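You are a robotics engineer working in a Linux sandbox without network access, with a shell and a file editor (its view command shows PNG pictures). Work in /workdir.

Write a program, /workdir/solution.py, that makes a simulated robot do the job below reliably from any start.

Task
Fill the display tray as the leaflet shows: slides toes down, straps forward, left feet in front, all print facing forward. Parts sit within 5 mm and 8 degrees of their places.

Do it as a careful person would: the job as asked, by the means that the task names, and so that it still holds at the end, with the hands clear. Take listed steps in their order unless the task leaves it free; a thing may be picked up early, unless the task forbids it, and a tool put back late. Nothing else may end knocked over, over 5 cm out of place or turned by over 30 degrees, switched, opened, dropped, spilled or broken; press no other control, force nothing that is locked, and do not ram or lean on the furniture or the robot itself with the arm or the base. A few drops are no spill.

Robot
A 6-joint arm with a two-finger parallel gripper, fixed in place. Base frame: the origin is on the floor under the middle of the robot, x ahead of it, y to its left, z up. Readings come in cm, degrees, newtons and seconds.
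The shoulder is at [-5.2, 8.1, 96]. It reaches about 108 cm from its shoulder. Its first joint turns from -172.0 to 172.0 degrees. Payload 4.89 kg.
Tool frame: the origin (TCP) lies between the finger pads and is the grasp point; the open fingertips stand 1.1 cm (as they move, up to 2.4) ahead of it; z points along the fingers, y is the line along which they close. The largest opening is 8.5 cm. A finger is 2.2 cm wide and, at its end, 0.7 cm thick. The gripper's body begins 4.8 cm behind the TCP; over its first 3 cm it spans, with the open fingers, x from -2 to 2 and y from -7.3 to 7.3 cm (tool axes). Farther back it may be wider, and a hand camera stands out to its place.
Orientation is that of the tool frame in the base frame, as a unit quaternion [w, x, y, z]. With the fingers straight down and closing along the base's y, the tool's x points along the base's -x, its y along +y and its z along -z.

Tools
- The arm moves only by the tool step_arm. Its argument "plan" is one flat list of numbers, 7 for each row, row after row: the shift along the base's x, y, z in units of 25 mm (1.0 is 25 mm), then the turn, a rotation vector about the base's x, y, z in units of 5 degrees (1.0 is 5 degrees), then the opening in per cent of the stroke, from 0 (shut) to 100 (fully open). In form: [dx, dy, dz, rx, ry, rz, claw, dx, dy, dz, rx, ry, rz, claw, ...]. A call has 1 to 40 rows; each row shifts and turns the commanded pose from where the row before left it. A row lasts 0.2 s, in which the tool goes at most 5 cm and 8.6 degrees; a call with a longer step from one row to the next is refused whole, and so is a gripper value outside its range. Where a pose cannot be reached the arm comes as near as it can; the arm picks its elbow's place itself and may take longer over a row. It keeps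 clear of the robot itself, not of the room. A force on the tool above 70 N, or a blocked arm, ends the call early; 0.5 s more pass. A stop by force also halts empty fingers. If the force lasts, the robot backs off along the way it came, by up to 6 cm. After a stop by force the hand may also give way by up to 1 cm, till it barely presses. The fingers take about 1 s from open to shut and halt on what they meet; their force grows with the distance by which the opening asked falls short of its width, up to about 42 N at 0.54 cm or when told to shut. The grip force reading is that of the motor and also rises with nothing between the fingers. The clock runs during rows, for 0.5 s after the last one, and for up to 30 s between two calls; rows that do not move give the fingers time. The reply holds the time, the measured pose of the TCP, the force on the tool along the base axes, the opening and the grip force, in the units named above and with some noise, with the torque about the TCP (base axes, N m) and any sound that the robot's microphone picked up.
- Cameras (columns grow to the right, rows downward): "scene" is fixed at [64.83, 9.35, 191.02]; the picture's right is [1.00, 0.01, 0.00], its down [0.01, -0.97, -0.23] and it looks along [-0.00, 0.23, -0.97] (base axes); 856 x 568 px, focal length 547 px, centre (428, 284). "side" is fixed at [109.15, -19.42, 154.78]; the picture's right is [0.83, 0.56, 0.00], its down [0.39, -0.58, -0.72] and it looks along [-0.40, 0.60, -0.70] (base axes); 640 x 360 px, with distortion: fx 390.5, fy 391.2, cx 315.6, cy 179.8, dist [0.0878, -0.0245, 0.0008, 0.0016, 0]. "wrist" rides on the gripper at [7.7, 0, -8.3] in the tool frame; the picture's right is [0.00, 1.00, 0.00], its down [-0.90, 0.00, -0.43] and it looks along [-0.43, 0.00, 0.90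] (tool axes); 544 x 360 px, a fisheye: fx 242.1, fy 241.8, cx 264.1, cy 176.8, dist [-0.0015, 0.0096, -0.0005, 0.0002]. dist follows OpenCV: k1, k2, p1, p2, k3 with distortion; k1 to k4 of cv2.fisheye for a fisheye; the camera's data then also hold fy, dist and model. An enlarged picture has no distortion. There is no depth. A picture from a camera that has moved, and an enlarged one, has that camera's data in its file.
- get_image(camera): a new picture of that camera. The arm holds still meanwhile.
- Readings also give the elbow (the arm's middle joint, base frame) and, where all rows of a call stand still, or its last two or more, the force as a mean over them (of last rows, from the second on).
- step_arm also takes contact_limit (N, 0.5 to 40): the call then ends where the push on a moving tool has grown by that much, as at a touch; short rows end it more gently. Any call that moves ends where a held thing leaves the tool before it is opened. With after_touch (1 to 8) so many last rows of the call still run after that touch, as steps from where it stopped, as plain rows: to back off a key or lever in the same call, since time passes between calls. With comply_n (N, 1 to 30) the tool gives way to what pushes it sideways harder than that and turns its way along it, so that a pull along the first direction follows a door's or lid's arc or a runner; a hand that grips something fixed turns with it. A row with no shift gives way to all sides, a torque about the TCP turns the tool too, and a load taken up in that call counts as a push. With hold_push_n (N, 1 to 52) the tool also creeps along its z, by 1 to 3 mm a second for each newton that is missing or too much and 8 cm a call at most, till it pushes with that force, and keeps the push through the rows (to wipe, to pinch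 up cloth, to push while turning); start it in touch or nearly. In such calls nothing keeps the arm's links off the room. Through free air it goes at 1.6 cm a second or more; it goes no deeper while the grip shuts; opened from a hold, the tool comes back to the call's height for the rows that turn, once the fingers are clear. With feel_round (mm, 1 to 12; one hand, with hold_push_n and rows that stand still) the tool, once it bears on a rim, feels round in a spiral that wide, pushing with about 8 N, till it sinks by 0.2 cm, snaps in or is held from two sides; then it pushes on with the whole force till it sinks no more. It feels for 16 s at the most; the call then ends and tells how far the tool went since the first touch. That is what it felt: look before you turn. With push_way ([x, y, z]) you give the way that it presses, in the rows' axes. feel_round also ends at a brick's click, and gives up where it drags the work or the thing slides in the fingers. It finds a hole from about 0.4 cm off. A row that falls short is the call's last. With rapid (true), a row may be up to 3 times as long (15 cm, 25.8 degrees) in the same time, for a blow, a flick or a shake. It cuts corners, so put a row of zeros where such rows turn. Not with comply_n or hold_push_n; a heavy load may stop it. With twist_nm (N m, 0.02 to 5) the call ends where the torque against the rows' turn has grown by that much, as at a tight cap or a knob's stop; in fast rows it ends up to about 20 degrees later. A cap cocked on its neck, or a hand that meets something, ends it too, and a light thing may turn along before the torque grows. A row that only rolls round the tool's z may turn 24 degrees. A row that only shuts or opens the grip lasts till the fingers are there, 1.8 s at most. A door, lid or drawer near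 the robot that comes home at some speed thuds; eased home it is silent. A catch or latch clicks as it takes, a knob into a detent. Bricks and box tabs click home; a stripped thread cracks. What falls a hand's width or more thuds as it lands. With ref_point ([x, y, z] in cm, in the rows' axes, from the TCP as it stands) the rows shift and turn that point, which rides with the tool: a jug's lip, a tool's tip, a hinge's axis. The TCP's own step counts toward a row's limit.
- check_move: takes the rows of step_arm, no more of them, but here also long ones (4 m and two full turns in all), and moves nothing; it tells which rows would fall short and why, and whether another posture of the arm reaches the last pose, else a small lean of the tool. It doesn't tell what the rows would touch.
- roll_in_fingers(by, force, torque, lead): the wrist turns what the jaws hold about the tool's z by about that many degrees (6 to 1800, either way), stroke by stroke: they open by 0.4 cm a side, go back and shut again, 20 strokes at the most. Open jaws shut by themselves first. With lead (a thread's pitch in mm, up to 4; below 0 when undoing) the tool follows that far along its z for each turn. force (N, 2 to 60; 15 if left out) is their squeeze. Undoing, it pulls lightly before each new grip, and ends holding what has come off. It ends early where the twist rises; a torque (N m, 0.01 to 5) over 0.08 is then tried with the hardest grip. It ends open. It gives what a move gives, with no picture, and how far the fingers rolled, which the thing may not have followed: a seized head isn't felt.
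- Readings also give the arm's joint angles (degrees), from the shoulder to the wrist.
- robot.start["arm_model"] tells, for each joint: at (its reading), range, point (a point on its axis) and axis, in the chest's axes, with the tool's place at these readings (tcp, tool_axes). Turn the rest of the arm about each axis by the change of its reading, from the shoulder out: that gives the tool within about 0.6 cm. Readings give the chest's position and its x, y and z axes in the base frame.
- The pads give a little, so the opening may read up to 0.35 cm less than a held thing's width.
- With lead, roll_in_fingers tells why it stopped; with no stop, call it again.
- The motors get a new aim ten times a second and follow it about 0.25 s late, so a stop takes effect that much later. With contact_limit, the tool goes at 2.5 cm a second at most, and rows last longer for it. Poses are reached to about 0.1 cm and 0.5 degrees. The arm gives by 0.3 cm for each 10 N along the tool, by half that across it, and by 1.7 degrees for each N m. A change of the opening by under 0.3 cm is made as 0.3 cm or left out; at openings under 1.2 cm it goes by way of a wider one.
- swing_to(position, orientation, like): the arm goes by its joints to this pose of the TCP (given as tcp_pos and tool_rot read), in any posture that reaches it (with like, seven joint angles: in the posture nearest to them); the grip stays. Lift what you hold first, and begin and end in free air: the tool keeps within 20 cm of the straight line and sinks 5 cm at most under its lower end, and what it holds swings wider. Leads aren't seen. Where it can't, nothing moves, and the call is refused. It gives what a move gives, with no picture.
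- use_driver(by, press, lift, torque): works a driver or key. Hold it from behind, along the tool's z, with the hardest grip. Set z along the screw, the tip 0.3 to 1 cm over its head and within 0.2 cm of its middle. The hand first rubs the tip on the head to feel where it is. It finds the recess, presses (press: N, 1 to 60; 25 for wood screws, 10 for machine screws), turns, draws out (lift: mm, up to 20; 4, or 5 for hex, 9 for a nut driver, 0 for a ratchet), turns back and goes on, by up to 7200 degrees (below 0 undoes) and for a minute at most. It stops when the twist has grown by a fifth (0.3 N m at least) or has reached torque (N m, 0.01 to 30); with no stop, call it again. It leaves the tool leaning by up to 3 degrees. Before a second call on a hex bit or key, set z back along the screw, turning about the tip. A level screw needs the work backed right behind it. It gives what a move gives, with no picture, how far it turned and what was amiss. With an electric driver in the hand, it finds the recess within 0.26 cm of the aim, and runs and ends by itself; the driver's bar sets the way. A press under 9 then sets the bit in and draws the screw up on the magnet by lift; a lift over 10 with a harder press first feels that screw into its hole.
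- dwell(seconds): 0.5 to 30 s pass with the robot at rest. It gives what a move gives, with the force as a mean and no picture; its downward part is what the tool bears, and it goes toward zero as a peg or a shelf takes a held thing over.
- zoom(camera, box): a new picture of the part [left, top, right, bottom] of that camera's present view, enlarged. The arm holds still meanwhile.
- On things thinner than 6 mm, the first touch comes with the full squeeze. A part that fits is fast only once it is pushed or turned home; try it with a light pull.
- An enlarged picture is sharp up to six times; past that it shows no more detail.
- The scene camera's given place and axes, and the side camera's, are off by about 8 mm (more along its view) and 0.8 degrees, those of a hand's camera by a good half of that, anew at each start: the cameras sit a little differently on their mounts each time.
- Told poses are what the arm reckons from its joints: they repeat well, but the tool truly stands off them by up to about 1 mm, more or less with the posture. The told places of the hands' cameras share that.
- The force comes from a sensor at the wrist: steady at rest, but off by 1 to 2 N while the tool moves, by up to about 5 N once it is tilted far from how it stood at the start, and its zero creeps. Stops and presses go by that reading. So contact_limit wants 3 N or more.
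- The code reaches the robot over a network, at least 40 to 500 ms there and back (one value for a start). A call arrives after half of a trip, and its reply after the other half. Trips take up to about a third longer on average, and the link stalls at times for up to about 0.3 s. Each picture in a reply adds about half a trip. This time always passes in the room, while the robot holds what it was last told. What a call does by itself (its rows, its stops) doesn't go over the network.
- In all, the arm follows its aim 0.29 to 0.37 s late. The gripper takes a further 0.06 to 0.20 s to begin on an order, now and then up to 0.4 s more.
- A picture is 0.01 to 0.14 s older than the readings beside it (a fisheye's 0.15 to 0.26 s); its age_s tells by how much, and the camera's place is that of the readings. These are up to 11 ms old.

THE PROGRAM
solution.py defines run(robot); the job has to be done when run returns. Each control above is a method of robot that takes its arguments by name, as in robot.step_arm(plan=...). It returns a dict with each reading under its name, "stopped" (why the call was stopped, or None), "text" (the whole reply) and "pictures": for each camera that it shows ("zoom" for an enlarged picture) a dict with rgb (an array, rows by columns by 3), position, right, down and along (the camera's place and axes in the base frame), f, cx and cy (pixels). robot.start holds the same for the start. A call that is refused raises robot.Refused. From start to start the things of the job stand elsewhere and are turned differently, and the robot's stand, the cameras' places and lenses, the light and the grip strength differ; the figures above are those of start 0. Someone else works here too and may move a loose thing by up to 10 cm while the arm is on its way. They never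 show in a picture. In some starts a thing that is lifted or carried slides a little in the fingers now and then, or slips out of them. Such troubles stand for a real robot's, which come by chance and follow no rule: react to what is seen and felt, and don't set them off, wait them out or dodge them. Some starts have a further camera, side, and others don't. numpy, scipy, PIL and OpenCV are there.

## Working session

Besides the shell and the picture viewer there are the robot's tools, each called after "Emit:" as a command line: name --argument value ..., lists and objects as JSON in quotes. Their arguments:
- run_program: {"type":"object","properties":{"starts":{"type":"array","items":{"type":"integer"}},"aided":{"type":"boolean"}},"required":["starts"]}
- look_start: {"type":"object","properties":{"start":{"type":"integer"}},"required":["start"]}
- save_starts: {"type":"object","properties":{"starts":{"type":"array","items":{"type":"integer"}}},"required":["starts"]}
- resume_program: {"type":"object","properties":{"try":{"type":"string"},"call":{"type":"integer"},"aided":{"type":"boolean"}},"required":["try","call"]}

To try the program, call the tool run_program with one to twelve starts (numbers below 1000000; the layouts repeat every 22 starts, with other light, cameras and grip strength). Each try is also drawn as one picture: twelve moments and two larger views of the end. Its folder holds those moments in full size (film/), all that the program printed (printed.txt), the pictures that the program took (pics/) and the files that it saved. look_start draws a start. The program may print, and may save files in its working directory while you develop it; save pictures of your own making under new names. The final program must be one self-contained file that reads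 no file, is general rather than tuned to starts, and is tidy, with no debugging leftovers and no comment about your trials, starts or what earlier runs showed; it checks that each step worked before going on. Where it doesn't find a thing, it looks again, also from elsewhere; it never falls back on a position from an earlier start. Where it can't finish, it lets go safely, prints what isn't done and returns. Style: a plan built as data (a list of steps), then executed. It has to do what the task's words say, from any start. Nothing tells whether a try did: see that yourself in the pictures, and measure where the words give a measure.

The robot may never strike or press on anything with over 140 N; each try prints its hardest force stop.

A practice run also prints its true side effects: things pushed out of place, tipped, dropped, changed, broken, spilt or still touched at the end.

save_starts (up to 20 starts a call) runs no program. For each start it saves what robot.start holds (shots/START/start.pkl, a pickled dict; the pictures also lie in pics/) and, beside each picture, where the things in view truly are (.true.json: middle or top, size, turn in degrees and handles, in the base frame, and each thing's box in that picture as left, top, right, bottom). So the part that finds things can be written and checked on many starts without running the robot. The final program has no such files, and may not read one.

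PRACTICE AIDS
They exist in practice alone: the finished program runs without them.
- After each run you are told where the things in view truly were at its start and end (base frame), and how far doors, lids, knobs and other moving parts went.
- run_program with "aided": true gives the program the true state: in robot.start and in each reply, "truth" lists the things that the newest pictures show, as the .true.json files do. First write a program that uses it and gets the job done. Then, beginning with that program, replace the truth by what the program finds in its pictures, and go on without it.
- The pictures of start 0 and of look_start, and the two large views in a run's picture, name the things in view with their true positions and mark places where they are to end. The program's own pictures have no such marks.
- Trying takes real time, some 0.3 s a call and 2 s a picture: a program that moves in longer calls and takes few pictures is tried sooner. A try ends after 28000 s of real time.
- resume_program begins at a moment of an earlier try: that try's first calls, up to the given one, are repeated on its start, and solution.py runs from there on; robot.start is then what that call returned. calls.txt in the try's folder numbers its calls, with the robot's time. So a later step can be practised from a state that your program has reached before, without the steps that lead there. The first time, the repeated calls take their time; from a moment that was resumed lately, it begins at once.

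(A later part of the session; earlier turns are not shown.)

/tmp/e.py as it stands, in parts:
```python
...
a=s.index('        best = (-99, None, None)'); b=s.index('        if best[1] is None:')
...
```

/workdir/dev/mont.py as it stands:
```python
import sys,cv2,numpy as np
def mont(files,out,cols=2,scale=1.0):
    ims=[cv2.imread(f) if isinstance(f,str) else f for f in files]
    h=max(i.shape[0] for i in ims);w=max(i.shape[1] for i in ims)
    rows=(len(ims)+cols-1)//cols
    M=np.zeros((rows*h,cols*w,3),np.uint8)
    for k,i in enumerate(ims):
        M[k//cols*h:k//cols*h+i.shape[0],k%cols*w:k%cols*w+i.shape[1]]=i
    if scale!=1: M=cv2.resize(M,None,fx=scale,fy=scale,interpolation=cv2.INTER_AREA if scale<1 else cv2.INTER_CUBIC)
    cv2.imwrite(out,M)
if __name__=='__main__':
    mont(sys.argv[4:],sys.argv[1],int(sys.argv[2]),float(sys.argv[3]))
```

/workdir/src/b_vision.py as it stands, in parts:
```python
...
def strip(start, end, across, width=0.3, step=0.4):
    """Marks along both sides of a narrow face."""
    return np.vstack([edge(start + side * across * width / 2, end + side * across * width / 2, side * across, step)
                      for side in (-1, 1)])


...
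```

```bash
cd /workdir && cat src/f_slides.py; cat dev/wrap.py; cat dev/mk.sh; cat dev/camp.sh; cat dev/drop.py; cat dev/mkres.py
```

```text
# -------------------------------------------------------------------------------------- the slides

def side_hold(y, tilt, roll, flip, gap, width):
    """Tilted toward the toe and rolled to one side, with the fingers' corners just over the table."""
    axes = turn(Y, roll) @ turn(X, tilt) @ DOWN @ turn(Z, 90 + flip)
    tips = np.vstack([fingertips(gap), fingertips(0.6 * width)])
    pose = axes @ shift(z=-fingertip(0.6 * width))
    return Hold(shift(0, y, 0.3 - apply(pose, tips)[:, 2].min()) @ pose, gap, width)


HEEL_HOLDS = [side_hold(-4.6, tilt, 0, 0, 6.0, 4.3) for tilt in (45, 52, 40)]
CARRY_HOLDS = [side_hold(1.0, tilt, roll, flip, 7.4, 5.55) for roll in (0, 20, -20)
               for tilt in (0, 15, -15, 30, -30, 40, -40) for flip in (0, 180)]


class Slide(Part):
    """A slide is stood up by its heel. Where the hand can't get at the heel, it is first laid elsewhere."""

    stages = ([(16, -0.35), (4, -0.35), (1.8, 0.08), (-0.1, 0.08)],)
    ends, checks, least_share = (-1, 1.6), ((0, 5), (90, 38)), 0.24
    tolerance = (0.42, 0.7, 0.6, 5.5, 8, 6)
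    mendings, footprint = HEEL_HOLDS, (7, 16.5)

    def __init__(self, cell, name, colour, foot):
        seat = shift(COLUMNS[colour], SOLE_Y[foot], FLOOR + 7.45) @ turn(X, -90) @ turn(Y, 180)
        super().__init__(cell, name, seat, ((-2.3, -7.45, 0), (2.3, -1.3, 2)),
                         ((-2.9, -1.3, 0), (2.9, 4.1, 4.8)), ((-2.8, 4.1, 0), (2.8, 7.45, 2.4)))
        self.colour, self.foot, self.appearance = colour, foot, slide_appearance(colour, foot)
        self.cues = self.loose_cues = slide_cues(colour, foot)
        self.spot = None                         # where it is to be laid

    def candidates(self, views):
        found = scan(views, slide_pattern(self.colour), at(self.tray.pose), 60, np.arange(0, 180, 6), 0.4, 3)
        return [pose for score, pose in found if score > 0.5]

    def examine(self, pose):
        """Look at the slide of this colour that lies there, and read which foot it is."""
        view = self.cell.look_down(at(pose) + 2 * Z, 25, 12)
        (score, pose), = scan([view], slide_pattern(self.colour), at(pose), 4, np.arange(0, 180, 5), 0.3)
        pose, _ = max((fit([view], self.cues, pose @ turn(Z, k), ON_TABLE) for k in (0, 180)), key=share_of)
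        match = read_foot(view, pose)
        slide = self.cell.parts[f"{self.colour} {max(match, key=match.get)} slide"]
        if score < 0.6 or match[slide.foot] < 0.55:
            return False
        slide.locate(fit([view], slide.cues, pose, ON_TABLE, (0.3, 0.2, 0.12))[0])
        return slide is self

    def room(self, hold, pose):
        tool = pose @ hold.pose
        room = min(self.cell.room(shift(z=z) @ tool, hold.gap, self) for z in (0, 2.5, 5))
        return min(room, 2) - self.times_tried(tool)

    def ranked(self, holds, pose, least):
        """The holds for which the hand has room, best first."""
        rooms = [min(self.room(hold, pose), 1.2) - 0.01 * k for k, hold in enumerate(holds)]
        return [holds[k] for k in np.argsort(rooms)[::-1] if rooms[k] > least]

    def ease(self):
        if self.pose is None:
            return -99
        return 2 if self.ranked(HEEL_HOLDS, self.pose, 0.5) else min(1, max(self.room(h, self.pose) for h in CARRY_HOLDS))

    def suits(self, spot, holds):
        return any(all(self.room(hold, spot @ turn(Z, swing)) > 1.2 for swing in (-5, 5)) for hold in holds)

    def choose_hold(self):
        """The hold, and the spot to lay the slide on if it can't go to the tray with that hold."""
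        for hold in self.ranked(HEEL_HOLDS, self.pose, 0.5):
            return hold, None
        bare = self.cell.bare_spots(self)
        for least, next_holds in product((0.3, -0.3), (HEEL_HOLDS[:1], CARRY_HOLDS[:2])):
            suits = cache(lambda k: self.suits(bare[k], next_holds))
            for hold, k in product(self.ranked(CARRY_HOLDS, self.pose, least), range(len(bare))):
                if suits(k) and self.room(hold, bare[k]) > 0.8:
                    return hold, bare[k]
        self.astray = True
        raise Trouble("the hand has no room to take it")

    def take(self):
        self.find()
        cell, (hold, self.spot) = self.cell, self.choose_hold()
        cell.travel(drawn_in(shift(z=6) @ self.pose @ hold.pose), hold.gap)
        pose, share = fit([cell.snap(at(self.pose), 12)], self.cues, self.pose, (0.5, 0.5, 0, 0, 0, 3))
        if share < 0.25 or norm(at(pose) - at(self.pose)) > 0.7:
            raise Trouble("it has moved")
        if cell.lower(self.pose @ hold.pose, limit=6) > 0.5:
            self.tried += [self.pose @ hold.pose] * 2
            raise Trouble("the fingers met something over it")
        self.seize(hold, self.spot is None)
        cell.rise(6)
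        self.sight()

    def sight(self, radius=12):
        """Measure how the slide, squeezed as it is, lies in the fingers; it may have swung. Returns the view."""
        view = self.cell.snap(apply(self.pose, (0, 1 + radius - 12, 2)), radius)
        squeeze = self.grip @ np.diag([1, self.cell.arm.width / self.hold.width, 1, 1]) @ self.local
        parts = [apply(squeeze, part) for part in SLIDE_PARTS[self.foot]]

        def fitted(swing, spread=(0.2, 0.6, 0.3, 6, 1, 2)):
            start = about((0, 0, 1.2), turn(Y, swing)) @ self.local
            return fit([view], lambda eye: [(self.colour, outline(parts, eye))], start, spread, held=True)

        local, share = fitted(0, (0.2, 0.6, 0.05, 4, 1, 2))
        if share < 0.65:
            local, share = max(map(fitted, range(-36, 37, 12)), key=share_of)
        if share > 0.5:
            swing, self.local = norm(rotation_vector(local @ self.grip)), local
            if swing > 8:
                self.spot, self.ready = None, self.ready and self.grip[1, 2] > 0.6 and reachable(self.entry)
        return view

    def goal(self, height, behind=0.0, aside=0.0):
        """Near the floor the toe is swung back to the wall. Further forward, the slide would lean, or stop the clip."""
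        swing = about((0, -2, 0), turn(X, -2 if height < 3 else 0))
        return super().goal(height, behind, aside) @ self.local @ swing @ self.grip

    def align(self):
        if not self.tray.track(self.sight(20)):
            raise Trouble("the tray has moved")
        if not self.ready:
            raise Trouble("it has swung in the fingers")

    def set_down(self):
        spot, self.spot = self.spot, None
        self.lay(self.rest() if spot is None else spot)

    def push_back(self):
        """Reach under the seated slide's strap with the shut fingers, and push its sole to the wall behind it."""
        fingers = turn(X, 75) @ DOWN @ turn(Z, 90) @ shift(z=-fingertip(0.3))
        before, behind = (self.target @ shift(0, -0.6, z) @ fingers for z in (2.9, 2.1))
        self.approach(before, 0.3)
        self.cell.lower(behind, limit=6)
        self.cell.go([before, before @ shift(z=-4), before @ shift(z=-8)])

    def lies_well(self):
        return self.pose[2, 2] > 0.97 and at(self.pose)[2] < TABLE + 0.6 and bool(self.ease() > -0.3)

    @cached_property
    def holds(self):
        """Across the heel, the middle and the toe, and across the heel's thickness, from all round."""
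        places = [(shift(0, y, 1) @ turn(Y, roll), gap, width, abs(y) / 25 + abs(roll) / 100)
                  for y, gap, width in ((-4.6, 6.0, 4.3), (1.0, 7.4, 5.55), (5.2, 7.2, 5.4)) for roll in (0, 20, -20)]
        places += [(shift(0, -4.8, 1) @ turn(Y, 90), 4.0, 1.9, 0.3)]
        holds = []
        for (place, gap, width, cost), tilt, flip in product(places, range(0, 360, 15), (0, 180)):
            pose = place @ turn(X, tilt) @ DOWN @ turn(Z, 90 + flip) @ shift(z=0.9 - fingertip(width))
            if self.leaves_room(pose, gap) and self.laid(pose):
                holds.append(Hold(pose, gap, width, cost + self.laid(pose)[0][0] / 12))
        return holds

    def measure(self, views):
        middle = apply(self.seat, (0, 0, 2.36))[:2]

        def cues(eye):
            marks = outline(SLIDE_PARTS[self.foot], eye)
            points, eye = apply(self.seat, marks[:, :3]), apply(self.seat, eye)
            at_rim = points + (eye - points) * np.maximum(RIM - points[:, 2:], 0) / (eye[2] - points[:, 2:])
            return [(self.colour, marks[np.all(abs(at_rim[:, :2] - middle) < (3.1, 2.55), axis=1)])]
        return fit(views, cues, self.target @ shift(z=-0.2), (0.4, 0.3, 0.4, 6, 4, 4), (1, 0.8, 0.5, 0.3, 0.2, 0.12))


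# ---- development logging
import pickle as _pk, sys as _sys, time as _tm, traceback as _tb
np.set_printoptions(suppress=True,linewidth=220,precision=2)
_LOG=open('log.txt','w'); _ST=dict(n=0,views=[],truth={},job=None,clock=0,fits=[],rel=None,sits=[])
def _p(*a): print(f"[{_ST['n']} {_ST['clock']:.0f}s]",*a,file=_LOG,flush=True)
def _d(a,b): d=inv(b)@a; return np.r_[at(d),rotation_vector(d)].round(2)
def _who(k=2):
    f=_sys._getframe(k); out=[]
    while f and len(out)<2:
        if f.f_code.co_name not in ('g','fit','scan','<genexpr>','<listcomp>','_tinit','<lambda>','_vinit'): out.append(f.f_code.co_name)
        f=f.f_back
    return '<'.join(out)
def _truth(T):
    j=_ST['job']; H=j and j.held
    for t in T or []:
        v=np.r_[t['centre'],t['yaw'],t['tilt']]; nm=t['name']
        if H and norm(v[:3]-apply(H.pose,H.bounds.mean((0,1))))<2.5 and ((H.colour or 'divider') in nm):
            if _ST['rel'] is None or _ST['rel'][0] is not H: _ST['rel']=(H,None)
            rel=np.r_[apply(inv(j.arm.pose),v[:3]),v[4]-np.degrees(np.arccos(np.clip(H.pose[2,2],-1,1)))]
            if _ST['rel'][1] is not None and (norm(rel[:3]-_ST['rel'][1][:3])>.22): _p('   SLIP',H.name,_ST['rel'][1],rel)
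            _ST['rel']=(H,rel); _p('   held',nm[:12],'centre err',apply(inv(H.pose),v[:3])-(H.bounds.max((0,1))+H.bounds.min((0,1)))/2,'tilt err',round(rel[3]))
            _ST['truth'].pop(nm,None); continue
        if 'short' in nm: continue
        o=_ST['truth'].get(nm)
        ch=o is not None and (norm(v[:3]-o[:3])>.25 or abs(v[3:]-o[3:]).max()>2)
        if ch: _p('   MOVED' if norm(v[:3]-o[:3])>1.5 else '   truth',nm[:14],v,'from',o)
        if o is None or ch: _ST['truth'][nm]=v
    if not H: _ST['rel']=None
class _Robot:
    def __init__(s,r): s._r=r; s.start=r.start; s.Refused=r.Refused
    def __getattr__(s,n):
        def f(**k):
            r=getattr(s._r,n)(**k); _ST['n']+=1; _ST['clock']=r.get('clock',_ST['clock'])
            if r.get('stopped'): _p('   STOP',r['stopped'][11:15],'touch' if 'changed by as' in r['stopped'] else r['stopped'][15:80],r.get('wrist_force'),'w',r['width'])
            if n=='step_arm' and not r.get('stopped') and ('short' in r['text'] or 'reach' in r['text']): _p('   SHORT',r['text'][:400].replace('\n',' '))
            if 'leant' in r['text']: _p('   LEANT',[l for l in r['text'].split('\n') if 'leant' in l])
            if n=='zoom': _ST['tr']=r.get('truth'); _truth(r.get('truth'))
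            return r
        return f
_vi=View.__init__
def _vinit(s,picture,camera,tool=None,gap=None):
    _vi(s,picture,camera,tool,gap); s.k=len(_ST['views'])
    _ST['views'].append(dict(n=_ST['n'],pic={k:v for k,v in picture.items() if k!='rgb'},tool=tool,gap=gap,truth=_ST.get('tr'),who=_who(3),tray=None if _ST['job'] is None else _ST['job'].tray.pose))
View.__init__=_vinit
_fit=fit
def fit(views,cues,pose,spread,*a,**k):
    r=_fit(views,cues,pose,spread,*a,**k); _p('  fit',_who(),[v.k for v in views],_d(r[0],pose),round(r[1],2))
    _ST['fits'].append(dict(who=_who(),n=_ST['n'],part=_ST.get('part'),share=r[1],views=[v.k for v in views],start=pose,pose=r[0],held=k.get('held',False),marks=[cues(at(inv(inv(v.pose)@(v.tool@r[0] if k.get('held') else r[0])))) for v in views])); return r
_scan=scan
def scan(*a,**k):
    r=_scan(*a,**k); _p('  scan',_who(),a[1][0][0],[(round(s,2),at(p)[:2].round(1).tolist(),round(yaw_of(p))) for s,p in r]); return r
def _trace(cls,name,show):
    f=getattr(cls,name)
    def g(s,*a,**k):
        r=f(s,*a,**k); t=show(s,a,r)
        if t!='': _p(' ',name,_who(),t)
        return r
    g.__name__=name; setattr(cls,name,g)
_trace(Cell,'lower',lambda s,a,r:f'left {r:.2f} off {_d(s.arm.pose,a[-1])} F {s.arm.force} w {s.arm.width}')
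_trace(Arm,'grip',lambda s,a,r:f'{a[0]:.1f} -> {r}')
_trace(Slide,'choose_hold',lambda s,a,r:f'heel {HEEL_HOLDS.index(r[0])}' if r[1] is None else f'carry {CARRY_HOLDS.index(r[0])} room {s.room(r[0],s.pose):.1f} to {_d(r[1],s.cell.tray.pose)[[0,1,5]]}')
def _sat(s,a,r):
    T=[t for t in _ST.get('tr') or [] if norm(np.array(t['centre'])-apply(s.pose,(s.bounds.max((0,1))+s.bounds.min((0,1)))/2))<1.5 and (s.colour or 'divider') in t['name']]
    c=apply(inv(s.cell.tray.pose),np.array(T[0]['centre'])) if T else None
    return f"{s.name} {r} err {_d(s.pose,s.target)} true {c} {T and (round(T[0]['yaw']-yaw_of(s.cell.tray.pose)),T[0]['tilt'])}"
_trace(Part,'sits',_sat)
_ji=Job.__init__
def _jinit(s,robot): _ji(s,robot); _ST['job']=s
Job.__init__=_jinit
_ti=Trouble.__init__
def _tinit(s,*a): _ti(s,*a); _p('TROUBLE',a,_who())
Trouble.__init__=_tinit
def _save():
    j=_ST['job']; ix=lambda b: None if b is None else -1 if b is j.arm else j.things.index(b)
    _pk.dump(dict(things=[(ix(t.base),t.local) for t in j.things],flags=[{k:getattr(t,k) for k in ('astray','done','home','ready') if hasattr(t,k)} for t in j.things],cam=(j.wrist.error,j.wrist.gain),overview=[v.k for v in j.overview],gap=j.arm.gap),open(f'state_{_ST["n"]:04d}.pkl','wb'))
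_ip=Part.advance
def _ipart(part):
    if _ST.get('part')!=part.name: _p('STEP',part.name); _ST['part']=part.name
    _save(); return _ip(part)
Part.advance=_ipart
def _terr(s):
    c=apply(s.pose,s.middle); key=s.name.replace(' slide','-foot').replace(' clip',' size').split()[-2:]
    T=[t for v in _ST['views'][-4:] for t in v['truth'] or [] if all(k in t['name'] for k in key)]
    t=min(T,key=lambda t:norm(t['centre']-c)) if T else None
    return f"at {apply(inv(s.tray.pose),c).round(1)} tilt {np.degrees(np.arccos(np.clip(s.pose[2,2],-1,1))):.0f} true {t and t['tilt']} err {t and apply(inv(s.pose),t['centre'])-s.middle}"
_trace(Part,'hunt',lambda s,a,r:_terr(s))
_trace(Part,'best_hold',lambda s,a,r:f"cost {r[0].cost:.2f} gap {r[0].gap:.1f} tip {at(r[0].pose@shift(z=2.4)).round(1)} way {r[0].pose[:3,2].round(2)} world {r[1][:3,2].round(2)} room {s.cell.room(r[1],r[0].gap,s):.1f}")
_trace(Part,'seize_seated',lambda s,a,r:'mend'); _trace(Slide,'push_back',lambda s,a,r:'mend')
_trace(Part,'rest',lambda s,a,r:f"{apply(inv(s.tray.pose),at(r)).round(1)} z {r[:3,2].round(2)}")
_trace(Cell,'rise',lambda s,a,r:f'{a[0]:.1f} F {s.arm.force} w {s.arm.width}' if 'pick_up' in _who(3) else '')
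_trace(Part,'approach',lambda s,a,r:f'F {s.cell.arm.force}')
_trace(Card,'held_side',lambda s,a,r:r)
_trace(Card,'sight_standing',lambda s,a,r:f'{r:.2f} true {[apply(inv(a[0]),np.array(t["centre"]))[:2].round(2) for t in _ST["tr"] or [] if "divider" in t["name"] and norm(t["centre"][:2]-at(a[0])[:2])<4]}')
_trace(Part,'judge',lambda s,a,r:f"{s.name} {s.done} {_d(r[0],s.target)} {r[1]:.2f}" if 'review' in _who(3) else '')
_run=run
def run(robot):
    t0=_tm.process_time()
    try: _run(_Robot(robot))
    except Exception: _p(_tb.format_exc()); print(_tb.format_exc()[-600:])
    _T=_ST.get('tr') or []
    _P=[tpose for t in _T if 'tray' in t['name'] for tpose in [shift(*t['centre'][:2],TABLE)@turn(Z,t['yaw'])]]
    if _P:
        _E=[(t['name'].replace('-foot toddler slide','')[:12],*(apply(inv(_P[0]),t['centre'])[:2]-(COLUMNS[t['name'].split()[0]],2.46 if 'right' in t['name'] else -3.11)).round(2).tolist(),t['tilt']) for t in _T if 'slide' in t['name']]
        _p('FINAL',' '.join(f'{x:+.1f}{y:+.1f}/{k}' for n,x,y,k in _E))
    _p('END cpu',round(_tm.process_time()-t0)); j=_ST['job']
    _pk.dump(dict(views=_ST['views'],fits=_ST['fits'],cam=(j.wrist.error,j.wrist.gain,j.overhead.error,j.overhead.gain),things=[(getattr(t,'name',None),t.pose) for t in j.things]),open('dev.pkl','wb'))
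cd /workdir; cat src/[a-z]_*.py > solution.py; [ -n "$1" ] && sed -i 's/except Exception as error/except Trouble as error/' solution.py; for f in "$@"; do cat dev/$f.py >> solution.py; done; python3 -c "import ast;ast.parse(open('solution.py').read())"
# usage: camp.sh "{name:(lo,hi)}" END SEED
cd /workdir; sh dev/mk.sh wrap drop campA; python3 - "$@" <<'P'
import sys
s=open('solution.py').read().replace('__WHO__',sys.argv[1]).replace('__END__',sys.argv[2]).replace('__SEED__',sys.argv[3]); open('solution.py','w').write(s)
P


# ---- fault injection: let a held part fall at a chosen row
import random as _rnd
_DR=dict(left=None,rng=_rnd.Random())
_ga=_Robot.__getattr__
def _ga2(s,n):
    f=_ga(s,n)
    if n!='step_arm': return f
    def g(**k):
        j=_ST['job']; rows=np.array(k['plan']).reshape(-1,7)
        if _DR['left'] is None or not j or not j.held or j.arm.gap>0: return f(**k)
        moving=np.flatnonzero(abs(rows[:,:6]).sum(1)>0)
        if _DR['left']>=len(moving): _DR['left']-=len(moving); return f(**k)
        i=moving[_DR['left']]; _DR['left']=None
        rows=np.vstack([rows,np.zeros((3,7))])[:i+3][:40]; rows[i:,6]=min(100,100*(j.arm.width+1.6)/STROKE)
        r=dict(f(plan=rows.ravel().tolist())); r['stopped']='stopped in row: the held thing left the tool'
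        _p('INJECT',j.held.name,'at',apply(inv(j.tray.pose),at(j.held.pose))); return r
    return g
_Robot.__getattr__=_ga2
# usage: mkres.py RUN START N driver.py [extra dev modules]  -> solution.py that restores the job's state and calls drive(job)
import sys,base64,subprocess,pickle
run,st,n,drv=sys.argv[1:5]
S=open(f'/workdir/runs/{int(run):03d}_start{st}/state_{int(n):04d}.pkl','rb').read()
lens=pickle.load(open('/workdir/shots/0/start.pkl','rb'))
subprocess.run(['sh','/workdir/dev/mk.sh','wrap',*sys.argv[5:]],check=True)
open('/workdir/solution.py','a').write(f'''

import base64 as _b64
def _restore(robot):
    S=_pk.loads(_b64.b64decode({base64.b64encode(S)!r}))
    st=dict(robot.start); st['pictures']={{**robot.get_image(camera='wrist')['pictures'],**robot.get_image(camera='scene')['pictures']}}; robot.start=st
    j=Job(robot)
    for t,(b,l),f in zip(j.things,S['things'],S['flags']):
        t.base=None if b is None else j.arm if b==-1 else j.things[b]; t.local=l; t.__dict__.update(f)
        if b==-1: t.hold=getattr(t,'usual',HEEL_HOLDS[0])
    j.wrist.error,j.wrist.gain=S['cam']; j.arm.gap=S['gap']
    return j
def _finish(job,first):
    for _, action, arguments in PLAN[first:]:
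        if trouble := job.persist(action, arguments):
            job.give_up(); print('Stopped',trouble); return
    print('filled')
def _tr(j,key):
    j.snap(at(j.tray.pose)+10*Z,30)
    T=[t for t in _ST['tr'] if 'tray' in t['name']][0]; P=shift(*T['centre'][:2],TABLE)@turn(Z,T['yaw'])
    return [(t['name'][:12],apply(inv(P),t['centre']).round(2).tolist(),t['tilt']) for t in _ST['tr'] if key in t['name']]
def _run(robot): drive(_restore(robot))
'''+open(drv).read())
```

```bash
cd /workdir && ls runs | tail -25; for s in 123 124 126 128 129; do echo == $s; grep -n -E "approach|rise |TROUBLE|INJECT|best_hold|  hunt " runs/035_start$s/log.txt | cut -c1-210 | head -42; done
```

```text
032_start121
032_start122
033_start123
033_start124
033_start125
033_start126
033_start127
033_start128
033_start129
033_start132
033_start133
033_start134
033_start135
033_start136
034_start123
035_start123
035_start124
035_start125
035_start126
035_start127
035_start128
035_start129
035_start132
035_start133
035_start134
== 123
58:[48 105s] INJECT long divider at [  0.37 -12.52  12.96]
59:[48 105s] TROUBLE ('the arm did not get through (stopped in row: the held thing left the tool)',) go<travel
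60:[49 106s] TROUBLE ('it is not in the fingers',) follow<grip
81:[79 180s]   hunt rescue<rescue at [  2.  -16.5   4. ] tilt 77 true 79 err [0.11 0.17 0.  ]
82:[79 180s]   best_hold rescue<rescue cost 0.49 gap 2.1 tip [11.5  0.3 -1.8] way [ 0.    0.31 -0.95] world [ 0.46  0.73 -0.51] room 1.3
83:[82 210s]   approach rescue<rescue F [-0.33  0.29  0.91]
85:[84 214s]   rise pick_up<rescue 2.0 F [-0.03  0.34  0.13] w 0.3
89:[87 219s] TROUBLE ('something else came up with it',) pick_up<rescue
103:[109 285s]   hunt rescue<rescue at [  2.6 -17.6   4. ] tilt 76 true 78 err [-0.08 -0.06  0.03]
104:[109 285s]   best_hold rescue<rescue cost 0.42 gap 2.1 tip [-8.2 -0.3 -1.8] way [ 0.   -0.31 -0.95] world [ 0.45  0.72 -0.52] room 1.3
105:[111 307s]   approach rescue<rescue F [-0.14  0.12  0.92]
107:[113 311s]   rise pick_up<rescue 2.0 F [-0.01  0.66  0.94] w 0.33
108:[114 314s]   rise pick_up<rescue 3.8 F [-0.18  0.34  0.62] w 0.3
200:[206 478s] INJECT left short divider at [38.54 -9.17 13.03]
201:[206 478s] TROUBLE ('the arm did not get through (stopped in row: the held thing left the tool)',) go<travel
202:[207 480s] TROUBLE ('it is not in the fingers',) follow<grip
215:[229 542s]   hunt rescue<advance at [23.5 -1.   2.3] tilt 82 true 82 err [ 0.04 -0.16  0.03]
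216:[229 542s]   best_hold rescue<advance cost 1.18 gap 1.7 tip [ 4.7 -0.5 -0.7] way [-0.74 -0.57  0.35] world [ 0.53  0.45 -0.72] room 1.0
217:[231 566s]   approach rescue<advance F [-0.1   0.18  1.01]
219:[233 570s]   rise pick_up<rescue 2.0 F [0.81 0.55 3.62] w 0.55
220:[234 573s]   rise pick_up<rescue 5.6 F [-0.19  0.3   0.6 ] w 0.3
237:[254 629s] TROUBLE ('it is not in the fingers',) follow<go
238:[255 630s] TROUBLE ('it is not in the fingers',) follow<grip
251:[277 692s]   hunt rescue<advance at [40.7  2.8  1.3] tilt 82 true 82 err [-0.11 -0.03 -0.01]
252:[277 692s]   best_hold rescue<advance cost 0.95 gap 1.7 tip [ 0.5 -0.5 -0.6] way [ 0.58 -0.57 -0.58] world [ 0.64 -0.49 -0.6 ] room -0.2
253:[279 717s]   approach rescue<advance F [-0.04 -1.28  2.09]
254:[280 719s] TROUBLE ('it is not in the fingers',) follow<grip
255:[281 720s] TROUBLE ('it is not in the fingers',) follow<grip
270:[307 794s]   hunt rescue<advance at [41.   3.   0.3] tilt 90 true 90 err [-0.07 -0.2  -0.02]
271:[307 794s] TROUBLE ('the hand has no room to take it',) best_hold<rescue
286:[333 876s]   hunt rescue<advance at [41.   2.9  0.4] tilt 89 true 90 err [ 0.09  0.28 -0.02]
287:[333 876s] TROUBLE ('the hand has no room to take it',) best_hold<rescue
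302:[359 959s]   hunt rescue<advance at [41.   3.   0.3] tilt 89 true 90 err [ 0.09  0.25 -0.02]
303:[359 959s] TROUBLE ('the hand has no room to take it',) best_hold<rescue
318:[385 1038s]   hunt rescue<advance at [41.   3.   0.3] tilt 88 true 90 err [ 0.08  0.24 -0.02]
319:[385 1038s] TROUBLE ('the hand has no room to take it',) best_hold<rescue
334:[411 1118s]   hunt rescue<advance at [41.   3.   0.4] tilt 89 true 90 err [ 0.1   0.26 -0.02]
335:[411 1118s] TROUBLE ('the hand has no room to take it',) best_hold<rescue
350:[437 1197s]   hunt rescue<advance at [41.   2.9  0.4] tilt 89 true 90 err [ 0.09  0.27 -0.02]
351:[437 1197s] TROUBLE ('the hand has no room to take it',) best_hold<rescue
366:[463 1276s]   hunt rescue<advance at [41.   2.9  0.4] tilt 90 true 90 err [-0.09 -0.26 -0.01]
367:[463 1276s] TROUBLE ('the hand has no room to take it',) best_hold<rescue
== 124
58:[48 103s] INJECT long divider at [  0.63 -12.68  13.06]
59:[48 103s] TROUBLE ('the arm did not get through (stopped in row: the held thing left the tool)',) go<travel
60:[49 105s] TROUBLE ('it is not in the fingers',) follow<grip
80:[75 177s]   hunt rescue<rescue at [ 0.9 -7.8  4.8] tilt 9 true 9 err [ 0.03  0.   -0.11]
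81:[75 177s]   best_hold rescue<rescue cost 0.96 gap 1.7 tip [-12.7   0.3  -6.6] way [ 0.67  0.31 -0.67] world [ 0.63 -0.3  -0.72] room 0.8
82:[77 206s]   approach rescue<rescue F [-0.61  0.5   1.64]
84:[79 210s]   rise pick_up<rescue 2.0 F [-0.4  -0.36  0.65] w 0.31
87:[82 216s] TROUBLE ('something else came up with it',) pick_up<rescue
109:[114 294s]   hunt rescue<rescue at [ -0.2 -10.7   1.7] tilt 72 true 72 err [-0.04 -0.08  0.01]
110:[114 294s]   best_hold rescue<rescue cost 0.73 gap 2.6 tip [11.5 -0.5 -1.7] way [ 0.   -0.57 -0.82] world [ 0.35  0.49 -0.8 ] room 1.3
111:[116 321s]   approach rescue<rescue F [-0.02 -1.46  1.83]
113:[118 325s]   rise pick_up<rescue 2.0 F [1.94 0.79 4.62] w 0.66
114:[119 328s]   rise pick_up<rescue 5.6 F [ 0.55 -1.26 -0.05] w 0.27
118:[122 335s] TROUBLE ('something else came up with it',) pick_up<rescue
134:[148 407s]   hunt rescue<rescue at [  0.1 -11.9   2. ] tilt 72 true 73 err [-0.03  0.15  0.06]
135:[148 407s]   best_hold rescue<rescue cost 1.20 gap 1.7 tip [12.8  0.5 -6.5] way [-0.58  0.57 -0.58] world [ 0.67  0.03 -0.74] room 0.9
136:[150 436s]   approach rescue<rescue F [-0.11 -1.25  1.07]
138:[152 440s]   rise pick_up<rescue 2.0 F [-0.39 -0.78  1.49] w 0.62
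139:[153 446s]   rise pick_up<rescue 12.1 F [-0.09 -0.28  0.44] w 0.27
216:[238 647s]   hunt rescue<rescue at [-0.1 -0.4  9.6] tilt 2 true 2 err [-0.03 -0.01 -0.08]
217:[238 647s]   best_hold rescue<rescue cost 0.34 gap 1.7 tip [ 1.8  0.  -1. ] way [ 0.  0. -1.] world [ 0.01 -0.03 -1.  ] room 4.3
218:[240 670s]   approach rescue<rescue F [ 0.68 -0.78 -0.61]
221:[243 675s]   rise pick_up<rescue 2.0 F [ 0.22 -0.91 -0.62] w 0.27
222:[244 678s]   rise pick_up<rescue 2.0 F [ 0.11 -1.   -0.48] w 0.27
== 126
58:[47 100s] INJECT long divider at [ -1.11 -13.93  10.  ]
59:[47 100s] TROUBLE ('the arm did not get through (stopped in row: the held thing left the tool)',) go<take
60:[48 102s] TROUBLE ('it is not in the fingers',) follow<grip
73:[66 136s] INJECT long divider at [ -1.09 -14.31  10.  ]
74:[66 136s] TROUBLE ('the arm did not get through (stopped in row: the held thing left the tool)',) go<take
75:[67 138s] TROUBLE ('it is not in the fingers',) follow<grip
89:[86 174s] INJECT long divider at [ -0.93 -13.57  12.99]
90:[86 174s] TROUBLE ('the arm did not get through (stopped in row: the held thing left the tool)',) go<travel
91:[87 175s] TROUBLE ('it is not in the fingers',) follow<grip
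129:[132 265s] INJECT left short divider at [ 38.79 -11.07  13.02]
130:[132 265s] TROUBLE ('the arm did not get through (stopped in row: the held thing left the tool)',) go<travel
131:[133 266s] TROUBLE ('it is not in the fingers',) follow<grip
145:[155 327s]   hunt rescue<advance at [ 33.8 -13.1   3.7] tilt 41 true 42 err [-0.02  0.02 -0.06]
146:[155 327s]   best_hold rescue<advance cost 0.07 gap 1.7 tip [ 3.5  0.  -1.9] way [ 0.  0. -1.] world [ 0.47 -0.47 -0.75] room 2.1
147:[157 349s]   approach rescue<advance F [-0.96 -1.6   1.6 ]
149:[159 353s]   rise pick_up<rescue 2.0 F [-0.69 -1.74  0.7 ] w 0.26
152:[162 358s] TROUBLE ('something else came up with it',) pick_up<rescue
166:[184 418s]   hunt rescue<advance at [ 33.7 -13.1   3.6] tilt 41 true 42 err [-0.01 -0.05 -0.01]
167:[184 418s]   best_hold rescue<advance cost 0.30 gap 1.7 tip [-0.  0. -1.] way [ 0.  0. -1.] world [ 0.47 -0.47 -0.75] room 0.8
168:[186 436s]   approach rescue<advance F [-0.89 -1.61  1.07]
170:[188 439s]   rise pick_up<rescue 2.0 F [-0.65 -1.66  0.49] w 0.26
173:[191 445s] TROUBLE ('something else came up with it',) pick_up<rescue
187:[213 509s]   hunt rescue<advance at [ 33.6 -13.1   3.5] tilt 41 true 43 err [ 0.06  0.16 -0.03]
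188:[213 509s]   best_hold rescue<advance cost 0.22 gap 1.7 tip [-2.9  0.  -1.6] way [ 0.71  0.   -0.71] world [-0.17 -0.82 -0.54] room 2.1
189:[215 531s]   approach rescue<advance F [ 0.82 -0.34  1.23]
191:[217 535s]   rise pick_up<rescue 2.0 F [ 0.47 -0.65  0.72] w 0.26
192:[218 537s]   rise pick_up<rescue 2.0 F [ 0.51 -0.56  0.79] w 0.26
220:[252 616s] INJECT middle short divider at [ 42.23 -10.9   13.  ]
221:[252 616s] TROUBLE ('the arm did not get through (stopped in row: the held thing left the tool)',) go<travel
222:[253 618s] TROUBLE ('it is not in the fingers',) follow<grip
235:[275 681s]   hunt rescue<advance at [ 32.4 -10.4   3.9] tilt 48 true 48 err [ 0.06  0.   -0.05]
236:[275 681s]   best_hold rescue<advance cost 0.02 gap 1.7 tip [ 1.2  0.  -1.9] way [ 0.  0. -1.] world [ 0.55 -0.5  -0.67] room 1.6
237:[277 706s]   approach rescue<advance F [-0.96 -1.76  1.22]
239:[279 710s]   rise pick_up<rescue 2.0 F [-1.01 -1.58  0.88] w 0.26
240:[280 712s]   rise pick_up<rescue 2.0 F [-0.85 -1.85  0.58] w 0.26
243:[283 719s] TROUBLE ('something else came up with it',) pick_up<rescue
257:[305 782s]   hunt rescue<advance at [ 32.4 -10.4   3.9] tilt 49 true 49 err [ 0.05 -0.03 -0.02]
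258:[305 782s]   best_hold rescue<advance cost 0.36 gap 2.1 tip [-1.5 -0.3 -1.7] way [-0.4  -0.31 -0.86] world [ 0.52 -0.02 -0.85] room 2.0
259:[307 802s]   approach rescue<advance F [-1.02 -1.49  1.12]
261:[309 806s]   rise pick_up<rescue 2.0 F [-0.98 -1.32  0.31] w 0.33
265:[312 811s] TROUBLE ('something else came up with it',) pick_up<rescue
280:[334 873s]   hunt rescue<advance at [ 32.3 -11.    3.7] tilt 42 true 42 err [-0.05  0.   -0.01]
== 128
58:[48 97s] INJECT long divider at [ -0.64 -15.41  13.01]
59:[48 97s] TROUBLE ('the arm did not get through (stopped in row: the held thing left the tool)',) go<travel
60:[49 98s] TROUBLE ('it is not in the fingers',) follow<grip
74:[68 132s] INJECT long divider at [ -0.34 -15.77  12.93]
75:[68 132s] TROUBLE ('the arm did not get through (stopped in row: the held thing left the tool)',) go<travel
76:[69 134s] TROUBLE ('it is not in the fingers',) follow<grip
92:[96 183s] INJECT long divider at [ -0.05 -15.29  12.95]
93:[96 183s] TROUBLE ('the arm did not get through (stopped in row: the held thing left the tool)',) go<travel
94:[97 184s] TROUBLE ('it is not in the fingers',) follow<grip
110:[123 253s]   hunt rescue<rescue at [  0.6 -11.6   1.9] tilt 107 true 107 err [-0.11  0.01  0.01]
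111:[123 253s]   best_hold rescue<rescue cost 0.93 gap 2.6 tip [-11.9   0.5  -7.1] way [0.58 0.57 0.58] world [ 0.67 -0.16 -0.73] room 1.2
112:[125 278s]   approach rescue<rescue F [0.39 1.04 0.15]
114:[127 282s]   rise pick_up<rescue 2.0 F [1.58 1.84 2.08] w 1.08
115:[128 288s]   rise pick_up<rescue 13.4 F [ 0.43  1.19 -0.35] w 0.28
161:[170 387s] INJECT left short divider at [ 39.26 -10.39   9.99]
162:[170 387s] TROUBLE ('the arm did not get through (stopped in row: the held thing left the tool)',) go<take
163:[171 388s] TROUBLE ('it is not in the fingers',) follow<grip
176:[189 424s] INJECT left short divider at [ 38.92 -10.79  10.  ]
177:[189 424s] TROUBLE ('the arm did not get through (stopped in row: the held thing left the tool)',) go<take
178:[190 426s] TROUBLE ('it is not in the fingers',) follow<grip
191:[209 463s] INJECT left short divider at [ 38.74 -11.25  12.98]
192:[209 463s] TROUBLE ('the arm did not get through (stopped in row: the held thing left the tool)',) go<travel
193:[210 464s] TROUBLE ('it is not in the fingers',) follow<grip
206:[232 523s]   hunt rescue<advance at [ 34.2 -12.8   3.8] tilt 75 true 74 err [-0.08 -0.12  0.06]
207:[232 523s]   best_hold rescue<advance cost 0.65 gap 1.7 tip [ 4.4 -0.3 -0.9] way [ 0.   -0.31 -0.95] world [ 0.76 -0.36 -0.55] room 1.0
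208:[234 546s]   approach rescue<advance F [ 0.11  1.12 -0.11]
210:[236 550s]   rise pick_up<rescue 2.0 F [0.82 0.89 0.3 ] w 0.32
211:[237 553s]   rise pick_up<rescue 4.4 F [ 0.34  1.2  -0.81] w 0.28
214:[240 561s] TROUBLE ('something else came up with it',) pick_up<rescue
227:[262 622s]   hunt rescue<advance at [ 34.2 -12.8   3.8] tilt 75 true 74 err [ 0.09  0.1  -0.02]
228:[262 622s]   best_hold rescue<advance cost 0.74 gap 2.6 tip [-3.7  0.5 -5.7] way [0.82 0.57 0.  ] world [ 0.24  0.8  -0.56] room 1.6
229:[265 654s]   approach rescue<advance F [-2.69  0.91  0.23]
231:[267 658s]   rise pick_up<rescue 2.0 F [-0.83  1.24  4.93] w 0.76
232:[268 662s]   rise pick_up<rescue 7.0 F [-2.73  1.74  0.14] w 0.28
267:[312 766s] INJECT middle short divider at [41.83 -9.89 10.  ]
268:[312 766s] TROUBLE ('the arm did not get through (stopped in row: the held thing left the tool)',) go<take
269:[313 767s] TROUBLE ('it is not in the fingers',) follow<grip
282:[331 803s] INJECT middle short divider at [41.97 -9.97 10.  ]
283:[331 803s] TROUBLE ('the arm did not get through (stopped in row: the held thing left the tool)',) go<take
284:[332 804s] TROUBLE ('it is not in the fingers',) follow<grip
297:[351 842s] INJECT middle short divider at [ 42.07 -10.1   13.03]
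298:[351 842s] TROUBLE ('the arm did not get through (stopped in row: the held thing left the tool)',) go<travel
== 129
58:[47 101s] INJECT long divider at [  2.76 -12.36  10.05]
59:[47 101s] TROUBLE ('the arm did not get through (stopped in row: the held thing left the tool)',) go<take
60:[48 103s] TROUBLE ('it is not in the fingers',) follow<grip
73:[66 141s] INJECT long divider at [  2.78 -12.29   9.99]
74:[66 141s] TROUBLE ('the arm did not get through (stopped in row: the held thing left the tool)',) go<take
75:[67 142s] TROUBLE ('it is not in the fingers',) follow<grip
90:[85 181s] TROUBLE ('it is not in the fingers',) follow<go
91:[86 182s] TROUBLE ('it is not in the fingers',) follow<grip
129:[134 282s] INJECT left short divider at [40.22 -6.79 12.99]
130:[134 282s] TROUBLE ('the arm did not get through (stopped in row: the held thing left the tool)',) go<travel
131:[135 283s] TROUBLE ('it is not in the fingers',) follow<grip
144:[157 345s]   hunt rescue<advance at [21.6 -3.9  2.8] tilt 89 true 89 err [-0.01 -0.15  0.02]
145:[157 345s]   best_hold rescue<advance cost 1.06 gap 2.6 tip [ 0.9 -0.5 -7.9] way [-0.35 -0.57  0.74] world [-0.59  0.53 -0.61] room 0.6
146:[159 370s]   approach rescue<advance F [-2.28  0.01  1.65]
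148:[161 374s]   rise pick_up<rescue 2.0 F [-4.    1.27  6.71] w 0.68
149:[162 378s]   rise pick_up<rescue 7.3 F [-2.15  0.5   1.19] w 0.29
166:[183 450s] TROUBLE ('it is not in the fingers',) follow<go
167:[184 451s] TROUBLE ('it is not in the fingers',) follow<grip
180:[206 515s]   hunt rescue<advance at [ 45.5 -17.6   1.4] tilt 76 true 75 err [ 0.02 -0.01 -0.01]
181:[206 515s]   best_hold rescue<advance cost 1.25 gap 1.7 tip [ 4.8 -0.5 -1.5] way [-0.58 -0.57 -0.58] world [ 0.16 -0.7  -0.7 ] room -0.2
183:[210 546s] TROUBLE ('the fingers met something on their way to it',) approach<rescue
198:[236 623s]   hunt rescue<advance at [ 45.5 -17.7   1.4] tilt 76 true 75 err [-0.05  0.01 -0.01]
199:[236 623s]   best_hold rescue<advance cost 1.25 gap 1.7 tip [-4.8  0.5 -1.5] way [ 0.58  0.57 -0.58] world [ 0.16 -0.7  -0.7 ] room -0.2
200:[238 648s]   approach rescue<advance F [ 2.77 -1.09  1.34]
202:[240 652s]   rise pick_up<rescue 2.0 F [ 2.39 -1.88  2.67] w 0.88
203:[241 657s]   rise pick_up<rescue 8.8 F [ 3.07 -1.02  0.65] w 0.29
207:[244 666s] TROUBLE ('something else came up with it',) pick_up<rescue
222:[270 742s]   hunt rescue<advance at [ 46.2 -17.1   1.5] tilt 74 true 74 err [-0.04  0.01 -0.03]
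223:[270 742s] TROUBLE ('the hand has no room to take it',) best_hold<rescue
238:[296 836s]   hunt rescue<advance at [ 46.1 -17.2   1.5] tilt 74 true 74 err [-0.03 -0.03 -0.02]
239:[296 836s] TROUBLE ('the hand has no room to take it',) best_hold<rescue
254:[322 921s]   hunt rescue<advance at [ 46.2 -17.1   1.5] tilt 74 true 74 err [-0.03  0.   -0.02]
255:[322 921s] TROUBLE ('the hand has no room to take it',) best_hold<rescue
270:[348 1010s]   hunt rescue<advance at [ 46.2 -17.1   1.5] tilt 74 true 74 err [ 0.03  0.03 -0.01]
271:[348 1010s]   best_hold rescue<advance cost 1.04 gap 1.7 tip [-3.9  0.5 -0.6] way [ 0.58  0.57 -0.58] world [ 0.26 -0.65 -0.71] room -0.6
273:[351 1033s] TROUBLE ('the fingers met something on their way to it',) approach<rescue
288:[377 1104s]   hunt rescue<advance at [ 46.2 -17.4   1.5] tilt 74 true 74 err [-0.03 -0.02 -0.03]
289:[377 1104s]   best_hold rescue<advance cost 0.65 gap 2.6 tip [-3.2  0.5 -1.6] way [ 0.35  0.57 -0.74] world [-0.02 -0.66 -0.75] room -0.4
291:[380 1127s] TROUBLE ('the fingers met something on their way to it',) approach<rescue
306:[406 1199s]   hunt rescue<advance at [ 46.3 -17.4   1.5] tilt 74 true 74 err [-0.04 -0.02  0.04]
307:[406 1199s]   best_hold rescue<advance cost 0.65 gap 2.6 tip [ 3.2 -0.5 -1.6] way [-0.35 -0.57 -0.74] world [-0.03 -0.66 -0.75] room -0.4
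309:[409 1220s] TROUBLE ('the fingers met something on their way to it',) approach<rescue
```

```bash
cd /workdir && tail -12 runs/035_start124/log.txt | cut -c1-250; cat runs/035_start124/printed.txt | tail; tail -5 runs/035_start124/calls.txt | cut -c1-200; cat dev/jb.py; cat dev/campA.py; cat dev/cv.sh
```

```text
[238 647s]   fit hunt<rescue [78, 79, 80, 81] [-0.1  -0.1   0.02 -1.32 -0.32 -0.36] 0.65
[238 647s]   fit hunt<rescue [78, 79, 80, 81] [-0.05  0.3   0.   -1.29  0.35  0.38] 0.89
[238 647s]   fit hunt<rescue [78, 79, 80, 81] [ 0.56 -0.06 -0.18 -2.31  1.22 -0.84] 0.35
[238 647s]   fit hunt<rescue [78, 79, 80, 81] [-0.46 -0.13  0.03 -1.01  0.42  0.92] 0.33
[238 647s]   hunt rescue<rescue at [-0.1 -0.4  9.6] tilt 2 true 2 err [-0.03 -0.01 -0.08]
[238 647s]   best_hold rescue<rescue cost 0.34 gap 1.7 tip [ 1.8  0.  -1. ] way [ 0.  0. -1.] world [ 0.01 -0.03 -1.  ] room 4.3
[240 670s]   approach rescue<rescue F [ 0.68 -0.78 -0.61]
[241 672s]   grip seize<seize 0.0 -> 0.27
[242 673s]   lower pick_up<rescue left -0.01 off [-0.03 -0.07  0.01 -0.16 -0.41  0.1 ] F [-0.2  -0.26  0.23] w 0.27
[243 675s]   rise pick_up<rescue 2.0 F [ 0.22 -0.91 -0.62] w 0.27
[244 678s]   rise pick_up<rescue 2.0 F [ 0.11 -1.   -0.48] w 0.27
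[244 678s]   held_side set_down<advance 0
240 670.0 s step_arm
241 671.8 s step_arm
242 673.2 s step_arm
243 675.2 s step_arm
244 677.5 s step_arm
exec(open('/workdir/dev/rv.py').read().split("if __name__")[0])
class FakeRobot:
    start=dict(tool_rot=[0,0,1,0],tcp_pos=[19,41,108],width=8.5,wrist_force=[0,0,0],stopped=None)
def job_at(run,st,n=None):
    d=f'/workdir/runs/{run:03d}_start{st}'
    f=f'{d}/state_{n:04d}.pkl' if n else sorted(glob.glob(d+'/state_*'))[0]
    S=pickle.load(open(f,'rb')); j=Job(FakeRobot()); D,view=load(run,st)
    for t,(b,l),fl in zip(j.things,S['things'],S['flags']): t.base=None if b is None else j.arm if b==-1 else j.things[b]; t.local=l; t.__dict__.update(fl)
    j.overview=[view(k) for k in S['overview']]; j.D,j.view=D,view
    return j

# ---- campaign: drop chosen parts till they have to be hunted
_DR['did']={}
_take=Upright.take
_WHO=__WHO__
def _tk(s):
    if 'seed' not in _DR: _DR['seed']=_DR['rng'].seed(int(1000*norm(at(s.cell.tray.pose)))+__SEED__)
    key=next((k for k in _WHO if k in s.name),None); _DR['left']=None
    if key and _DR['did'].get(s.name,0)<3 and not s.tried:
        _DR['did'][s.name]=_DR['did'].get(s.name,0)+1; _DR['left']=_DR['rng'].randrange(*_WHO[key]); _p('PLANNED',_DR['left'])
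    _take(s)
Upright.take=_tk
PLAN=PLAN[:__END__]
TRIES=14
# usage: cv.sh RUN [starts] : digest of a campaign
cd /workdir; R=$(printf %03d $1); shift
for r in runs/${R}_start*; do s=${r##*start}; [ $# -gt 0 ] && ! echo " $* " | grep -q " $s " && continue
echo "== $s $(tail -1 $r/printed.txt | cut -c1-70)"; grep -E "STEP|TROUBLE|\]   hunt|\]   best_hold|held_side|MOVED disp| mend$|STOP row  ?[0-9]+: the held|Error|shove" $r/log.txt | grep -vE "not in the fingers|did not get through" | sed -E 's/[a-z_]+<[a-z_]+//; s/ [0-9]+s\]//; s/ err \[.*//; s/ way \[[^]]*\]//; s/ world \[[^]]*\]//; s/: the held thing.*/ DROP/; s/TROUBLE \(.(.*).,\)/!\1/; s/ +/ /g; s/best_hold cost/BH/; s/held_side/side/; s/STEP/\n/; s/ short divider//; s/the fingers met something on their way to it/met/' | tr '\n' ' ' | cut -c1-${W:-700}; echo; done
```

```bash
cd /workdir && for r in runs/0[123]*_start*; do [ -f $r/log.txt ] || continue; python3 - $r <<'P'
import sys,re
r=sys.argv[1]; step=None; out=[]; L=open(r+'/log.txt').read().split('\n'); inj=-9; steps=set()
for i,l in enumerate(L):
    if 'STEP' in l: step=l.split('STEP')[1].strip(); steps.add(step)
    if 'INJECT' in l: inj=i
    if ('the held thing' in l and 'STOP' in l) and i-inj>3 and not any('INJECT' in x for x in L[i:i+3]): out.append(step+' '+l.split(']')[0][1:])
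    elif 'not in the fingers' in l and 'follow<go' in l and i-inj>3: out.append(step+'* '+l.split(']')[0][1:])
if len(steps)>=17 or out: print(r[5:], len(steps), '; '.join(out))
P
done | awk '{ if (NF>2) print; else n++ } END {print n, "full runs without drop"}' | cut -c1-200
```

```text
010_start5 7 slide ('right',) 130 296s; slide ('right',) 131 298s; slide ('right',) 158 362s
011_start5 7 slide ('right',) 154 353s
016_start15 18 pink left slide 309 637s
016_start7 1 long divider 44 81s
017_start9 1 long divider 43 96s; long divider 62 135s
018_start13 7 right short divider 104 207s; right short divider* 104 207s
022_start101 18 orange right slide 264 587s
022_start102 18 star 661 1475s; star 767 1770s; star 793 1839s; star 819 1909s
022_start4 18 long divider 45 86s; long divider* 45 86s
022_start9 18 orange left slide 347 912s; orange left slide* 347 912s
025_start107 18 green left slide 318 757s; green left slide* 318 757s; star 526 1241s; star* 526 1241s
025_start112 16 orange left slide 329 708s; orange left slide* 329 708s
025_start15 18 orange left slide 308 670s; orange left slide* 308 670s
032_start115 18 middle short divider 263 524s; middle short divider* 263 524s
032_start117 1 long divider 48 101s; long divider* 48 101s
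032_start119 18 orange left slide 448 1075s; orange left slide* 448 1075s
032_start122 4 right short divider 163 312s; right short divider* 163 312s; right short divider 382 924s
033_start123 1 long divider 195 406s; long divider* 195 406s
033_start127 1 long divider 240 475s; long divider* 240 475s
033_start135 2 left short divider 145 339s; left short divider* 145 339s
035_start123 2 left short divider 254 629s; left short divider* 254 629s
035_start127 4 long divider 158 437s; long divider* 158 437s; right short divider 417 1175s; right short divider* 417 1175s
035_start128 4 middle short divider 384 947s; middle short divider* 384 947s
035_start129 2 long divider 85 181s; long divider* 85 181s; left short divider 183 450s; left short divider* 183 450s
25 full runs without dropTraceback (most recent call last):
  File "<stdin>", line 6, in <module>
TypeError: unsupported operand type(s) for +: 'NoneType' and 'str'
```

```bash
cd /workdir && python3 - <<'P'
import cv2,numpy as np,glob
ims=[]
for s in (0,3,7,12,15,18):
    f=glob.glob(f'shots/{s}/pics/*scene.png')[0]; im=cv2.imread(f); ims.append(cv2.resize(im,(640,425),interpolation=cv2.INTER_AREA))
cv2.imwrite('v/a.png',np.vstack([np.hstack(ims[:3]),np.hstack(ims[3:])]))
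P
cat dev/rv.py | head -40; cat dev/bh.py
```

```text
# usage: rv.py RUN START cols scale crop k k k ...   (views, with the overlays of the last fit using them)
exec(open('/workdir/dev/lib.py').read())
import pickle
from mont import mont
def load(run,start):
    d=f'/workdir/runs/{int(run):03d}_start{start}'
    D=pickle.load(open(d+'/dev.pkl','rb')); fs=sorted(glob.glob(d+'/pics/*_zoom.png'),key=lambda f:int(f.split('/')[-1].split('_')[0]))
    fs=fs[len(fs)-len(D['views']):]
    cam=Camera(*D['cam'][:2]); sc=Camera(*D['cam'][2:])
    def view(k):
        m=D['views'][k]; pic=dict(m['pic'],rgb=cv2.imread(fs[k])[...,::-1])
        v=View(pic,sc) if m['tool'] is None else View(pic,cam,m['tool'],m['gap']); v.m=m; return v
    return D,view
if __name__=='__main__':
    run,start,cols,sc,crop=sys.argv[1:6]; D,view=load(run,start); ims=[]
    for a in sys.argv[6:]:
        plain=a.endswith('p'); k=int(a.rstrip('p')); v=view(k); items=[]; last={}
        for f in D['fits']:
            if k in f['views']: last[f['who']]=f
        for f in ([] if plain else last.values()):
            items.append((lambda eye,f=f:f['marks'][f['views'].index(k)],v.tool@f['pose'] if f['held'] else f['pose']))
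        im=show(v,items,float(sc),int(crop) if items else None); cv2.putText(im,f"{k} n{v.m['n']}",(5,20),0,0.6,(0,255,255),2); ims.append(im)
    mont(ims,'/workdir/v/a.png',int(cols))
# usage: bh.py RUN START N name -> best holds by side for the hunt that ended at call N
exec(open('/workdir/dev/jb.py').read())
def case(run,st,n,name):
    ns=sorted(int(f[-8:-4]) for f in glob.glob(f'/workdir/runs/{run:03d}_start{st}/state_*'))
    j=job_at(run,st,max(k for k in ns if k<=n)); p=j.parts[name]
    F=[f for f in j.D['fits'] if f['n']==n and 'hunt' in f['who']]
    p.locate(max(F[-9:],key=lambda f:f['share'])['pose'],astray=True); return j,p
if __name__=='__main__':
    j,p=case(int(sys.argv[1]),sys.argv[2],int(sys.argv[3]),sys.argv[4]); rows={}
    names=lambda t:getattr(t,'name',type(t).__name__+str(j.things.index(t)))
    for h in p.holds:
        tool=p.pose@h.pose
        key=tuple(np.round(h.pose[:3,2],1))
        if tool[2,2]>-.25: continue
        if not reachable(tool): r=(-9,'reach')
        elif dip(tool,h.gap,h.width)>p.sag: r=(-8,'table')
        else:
            way=[tool @ shift(z=-back) for back in (0, 2.5, 5)] + [shift(z=4) @ tool @ shift(z=-5)]
            c=[(clearance(w,hand_balls(g),t.boxes()),names(t),k) for k,(w,g) in enumerate([(drawn_in(w,.5),h.gap) for w in way]+[(tool,g) for g in span(h.width,h.gap,.8)]) for t in j.things if t.local is not None and t is not p]
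            r=min(c)
        if key not in rows or r[0]>rows[key][0][0]: rows[key]=(r,at(h.pose@shift(z=2.4)).round(1),round(h.cost,2),tool[:3,2].round(2))
    for k,v in sorted(rows.items(),key=lambda kv:-kv[1][0][0])[:14]: print(np.array(k),round(v[0][0],2),v[0][1:],*v[1:])
```

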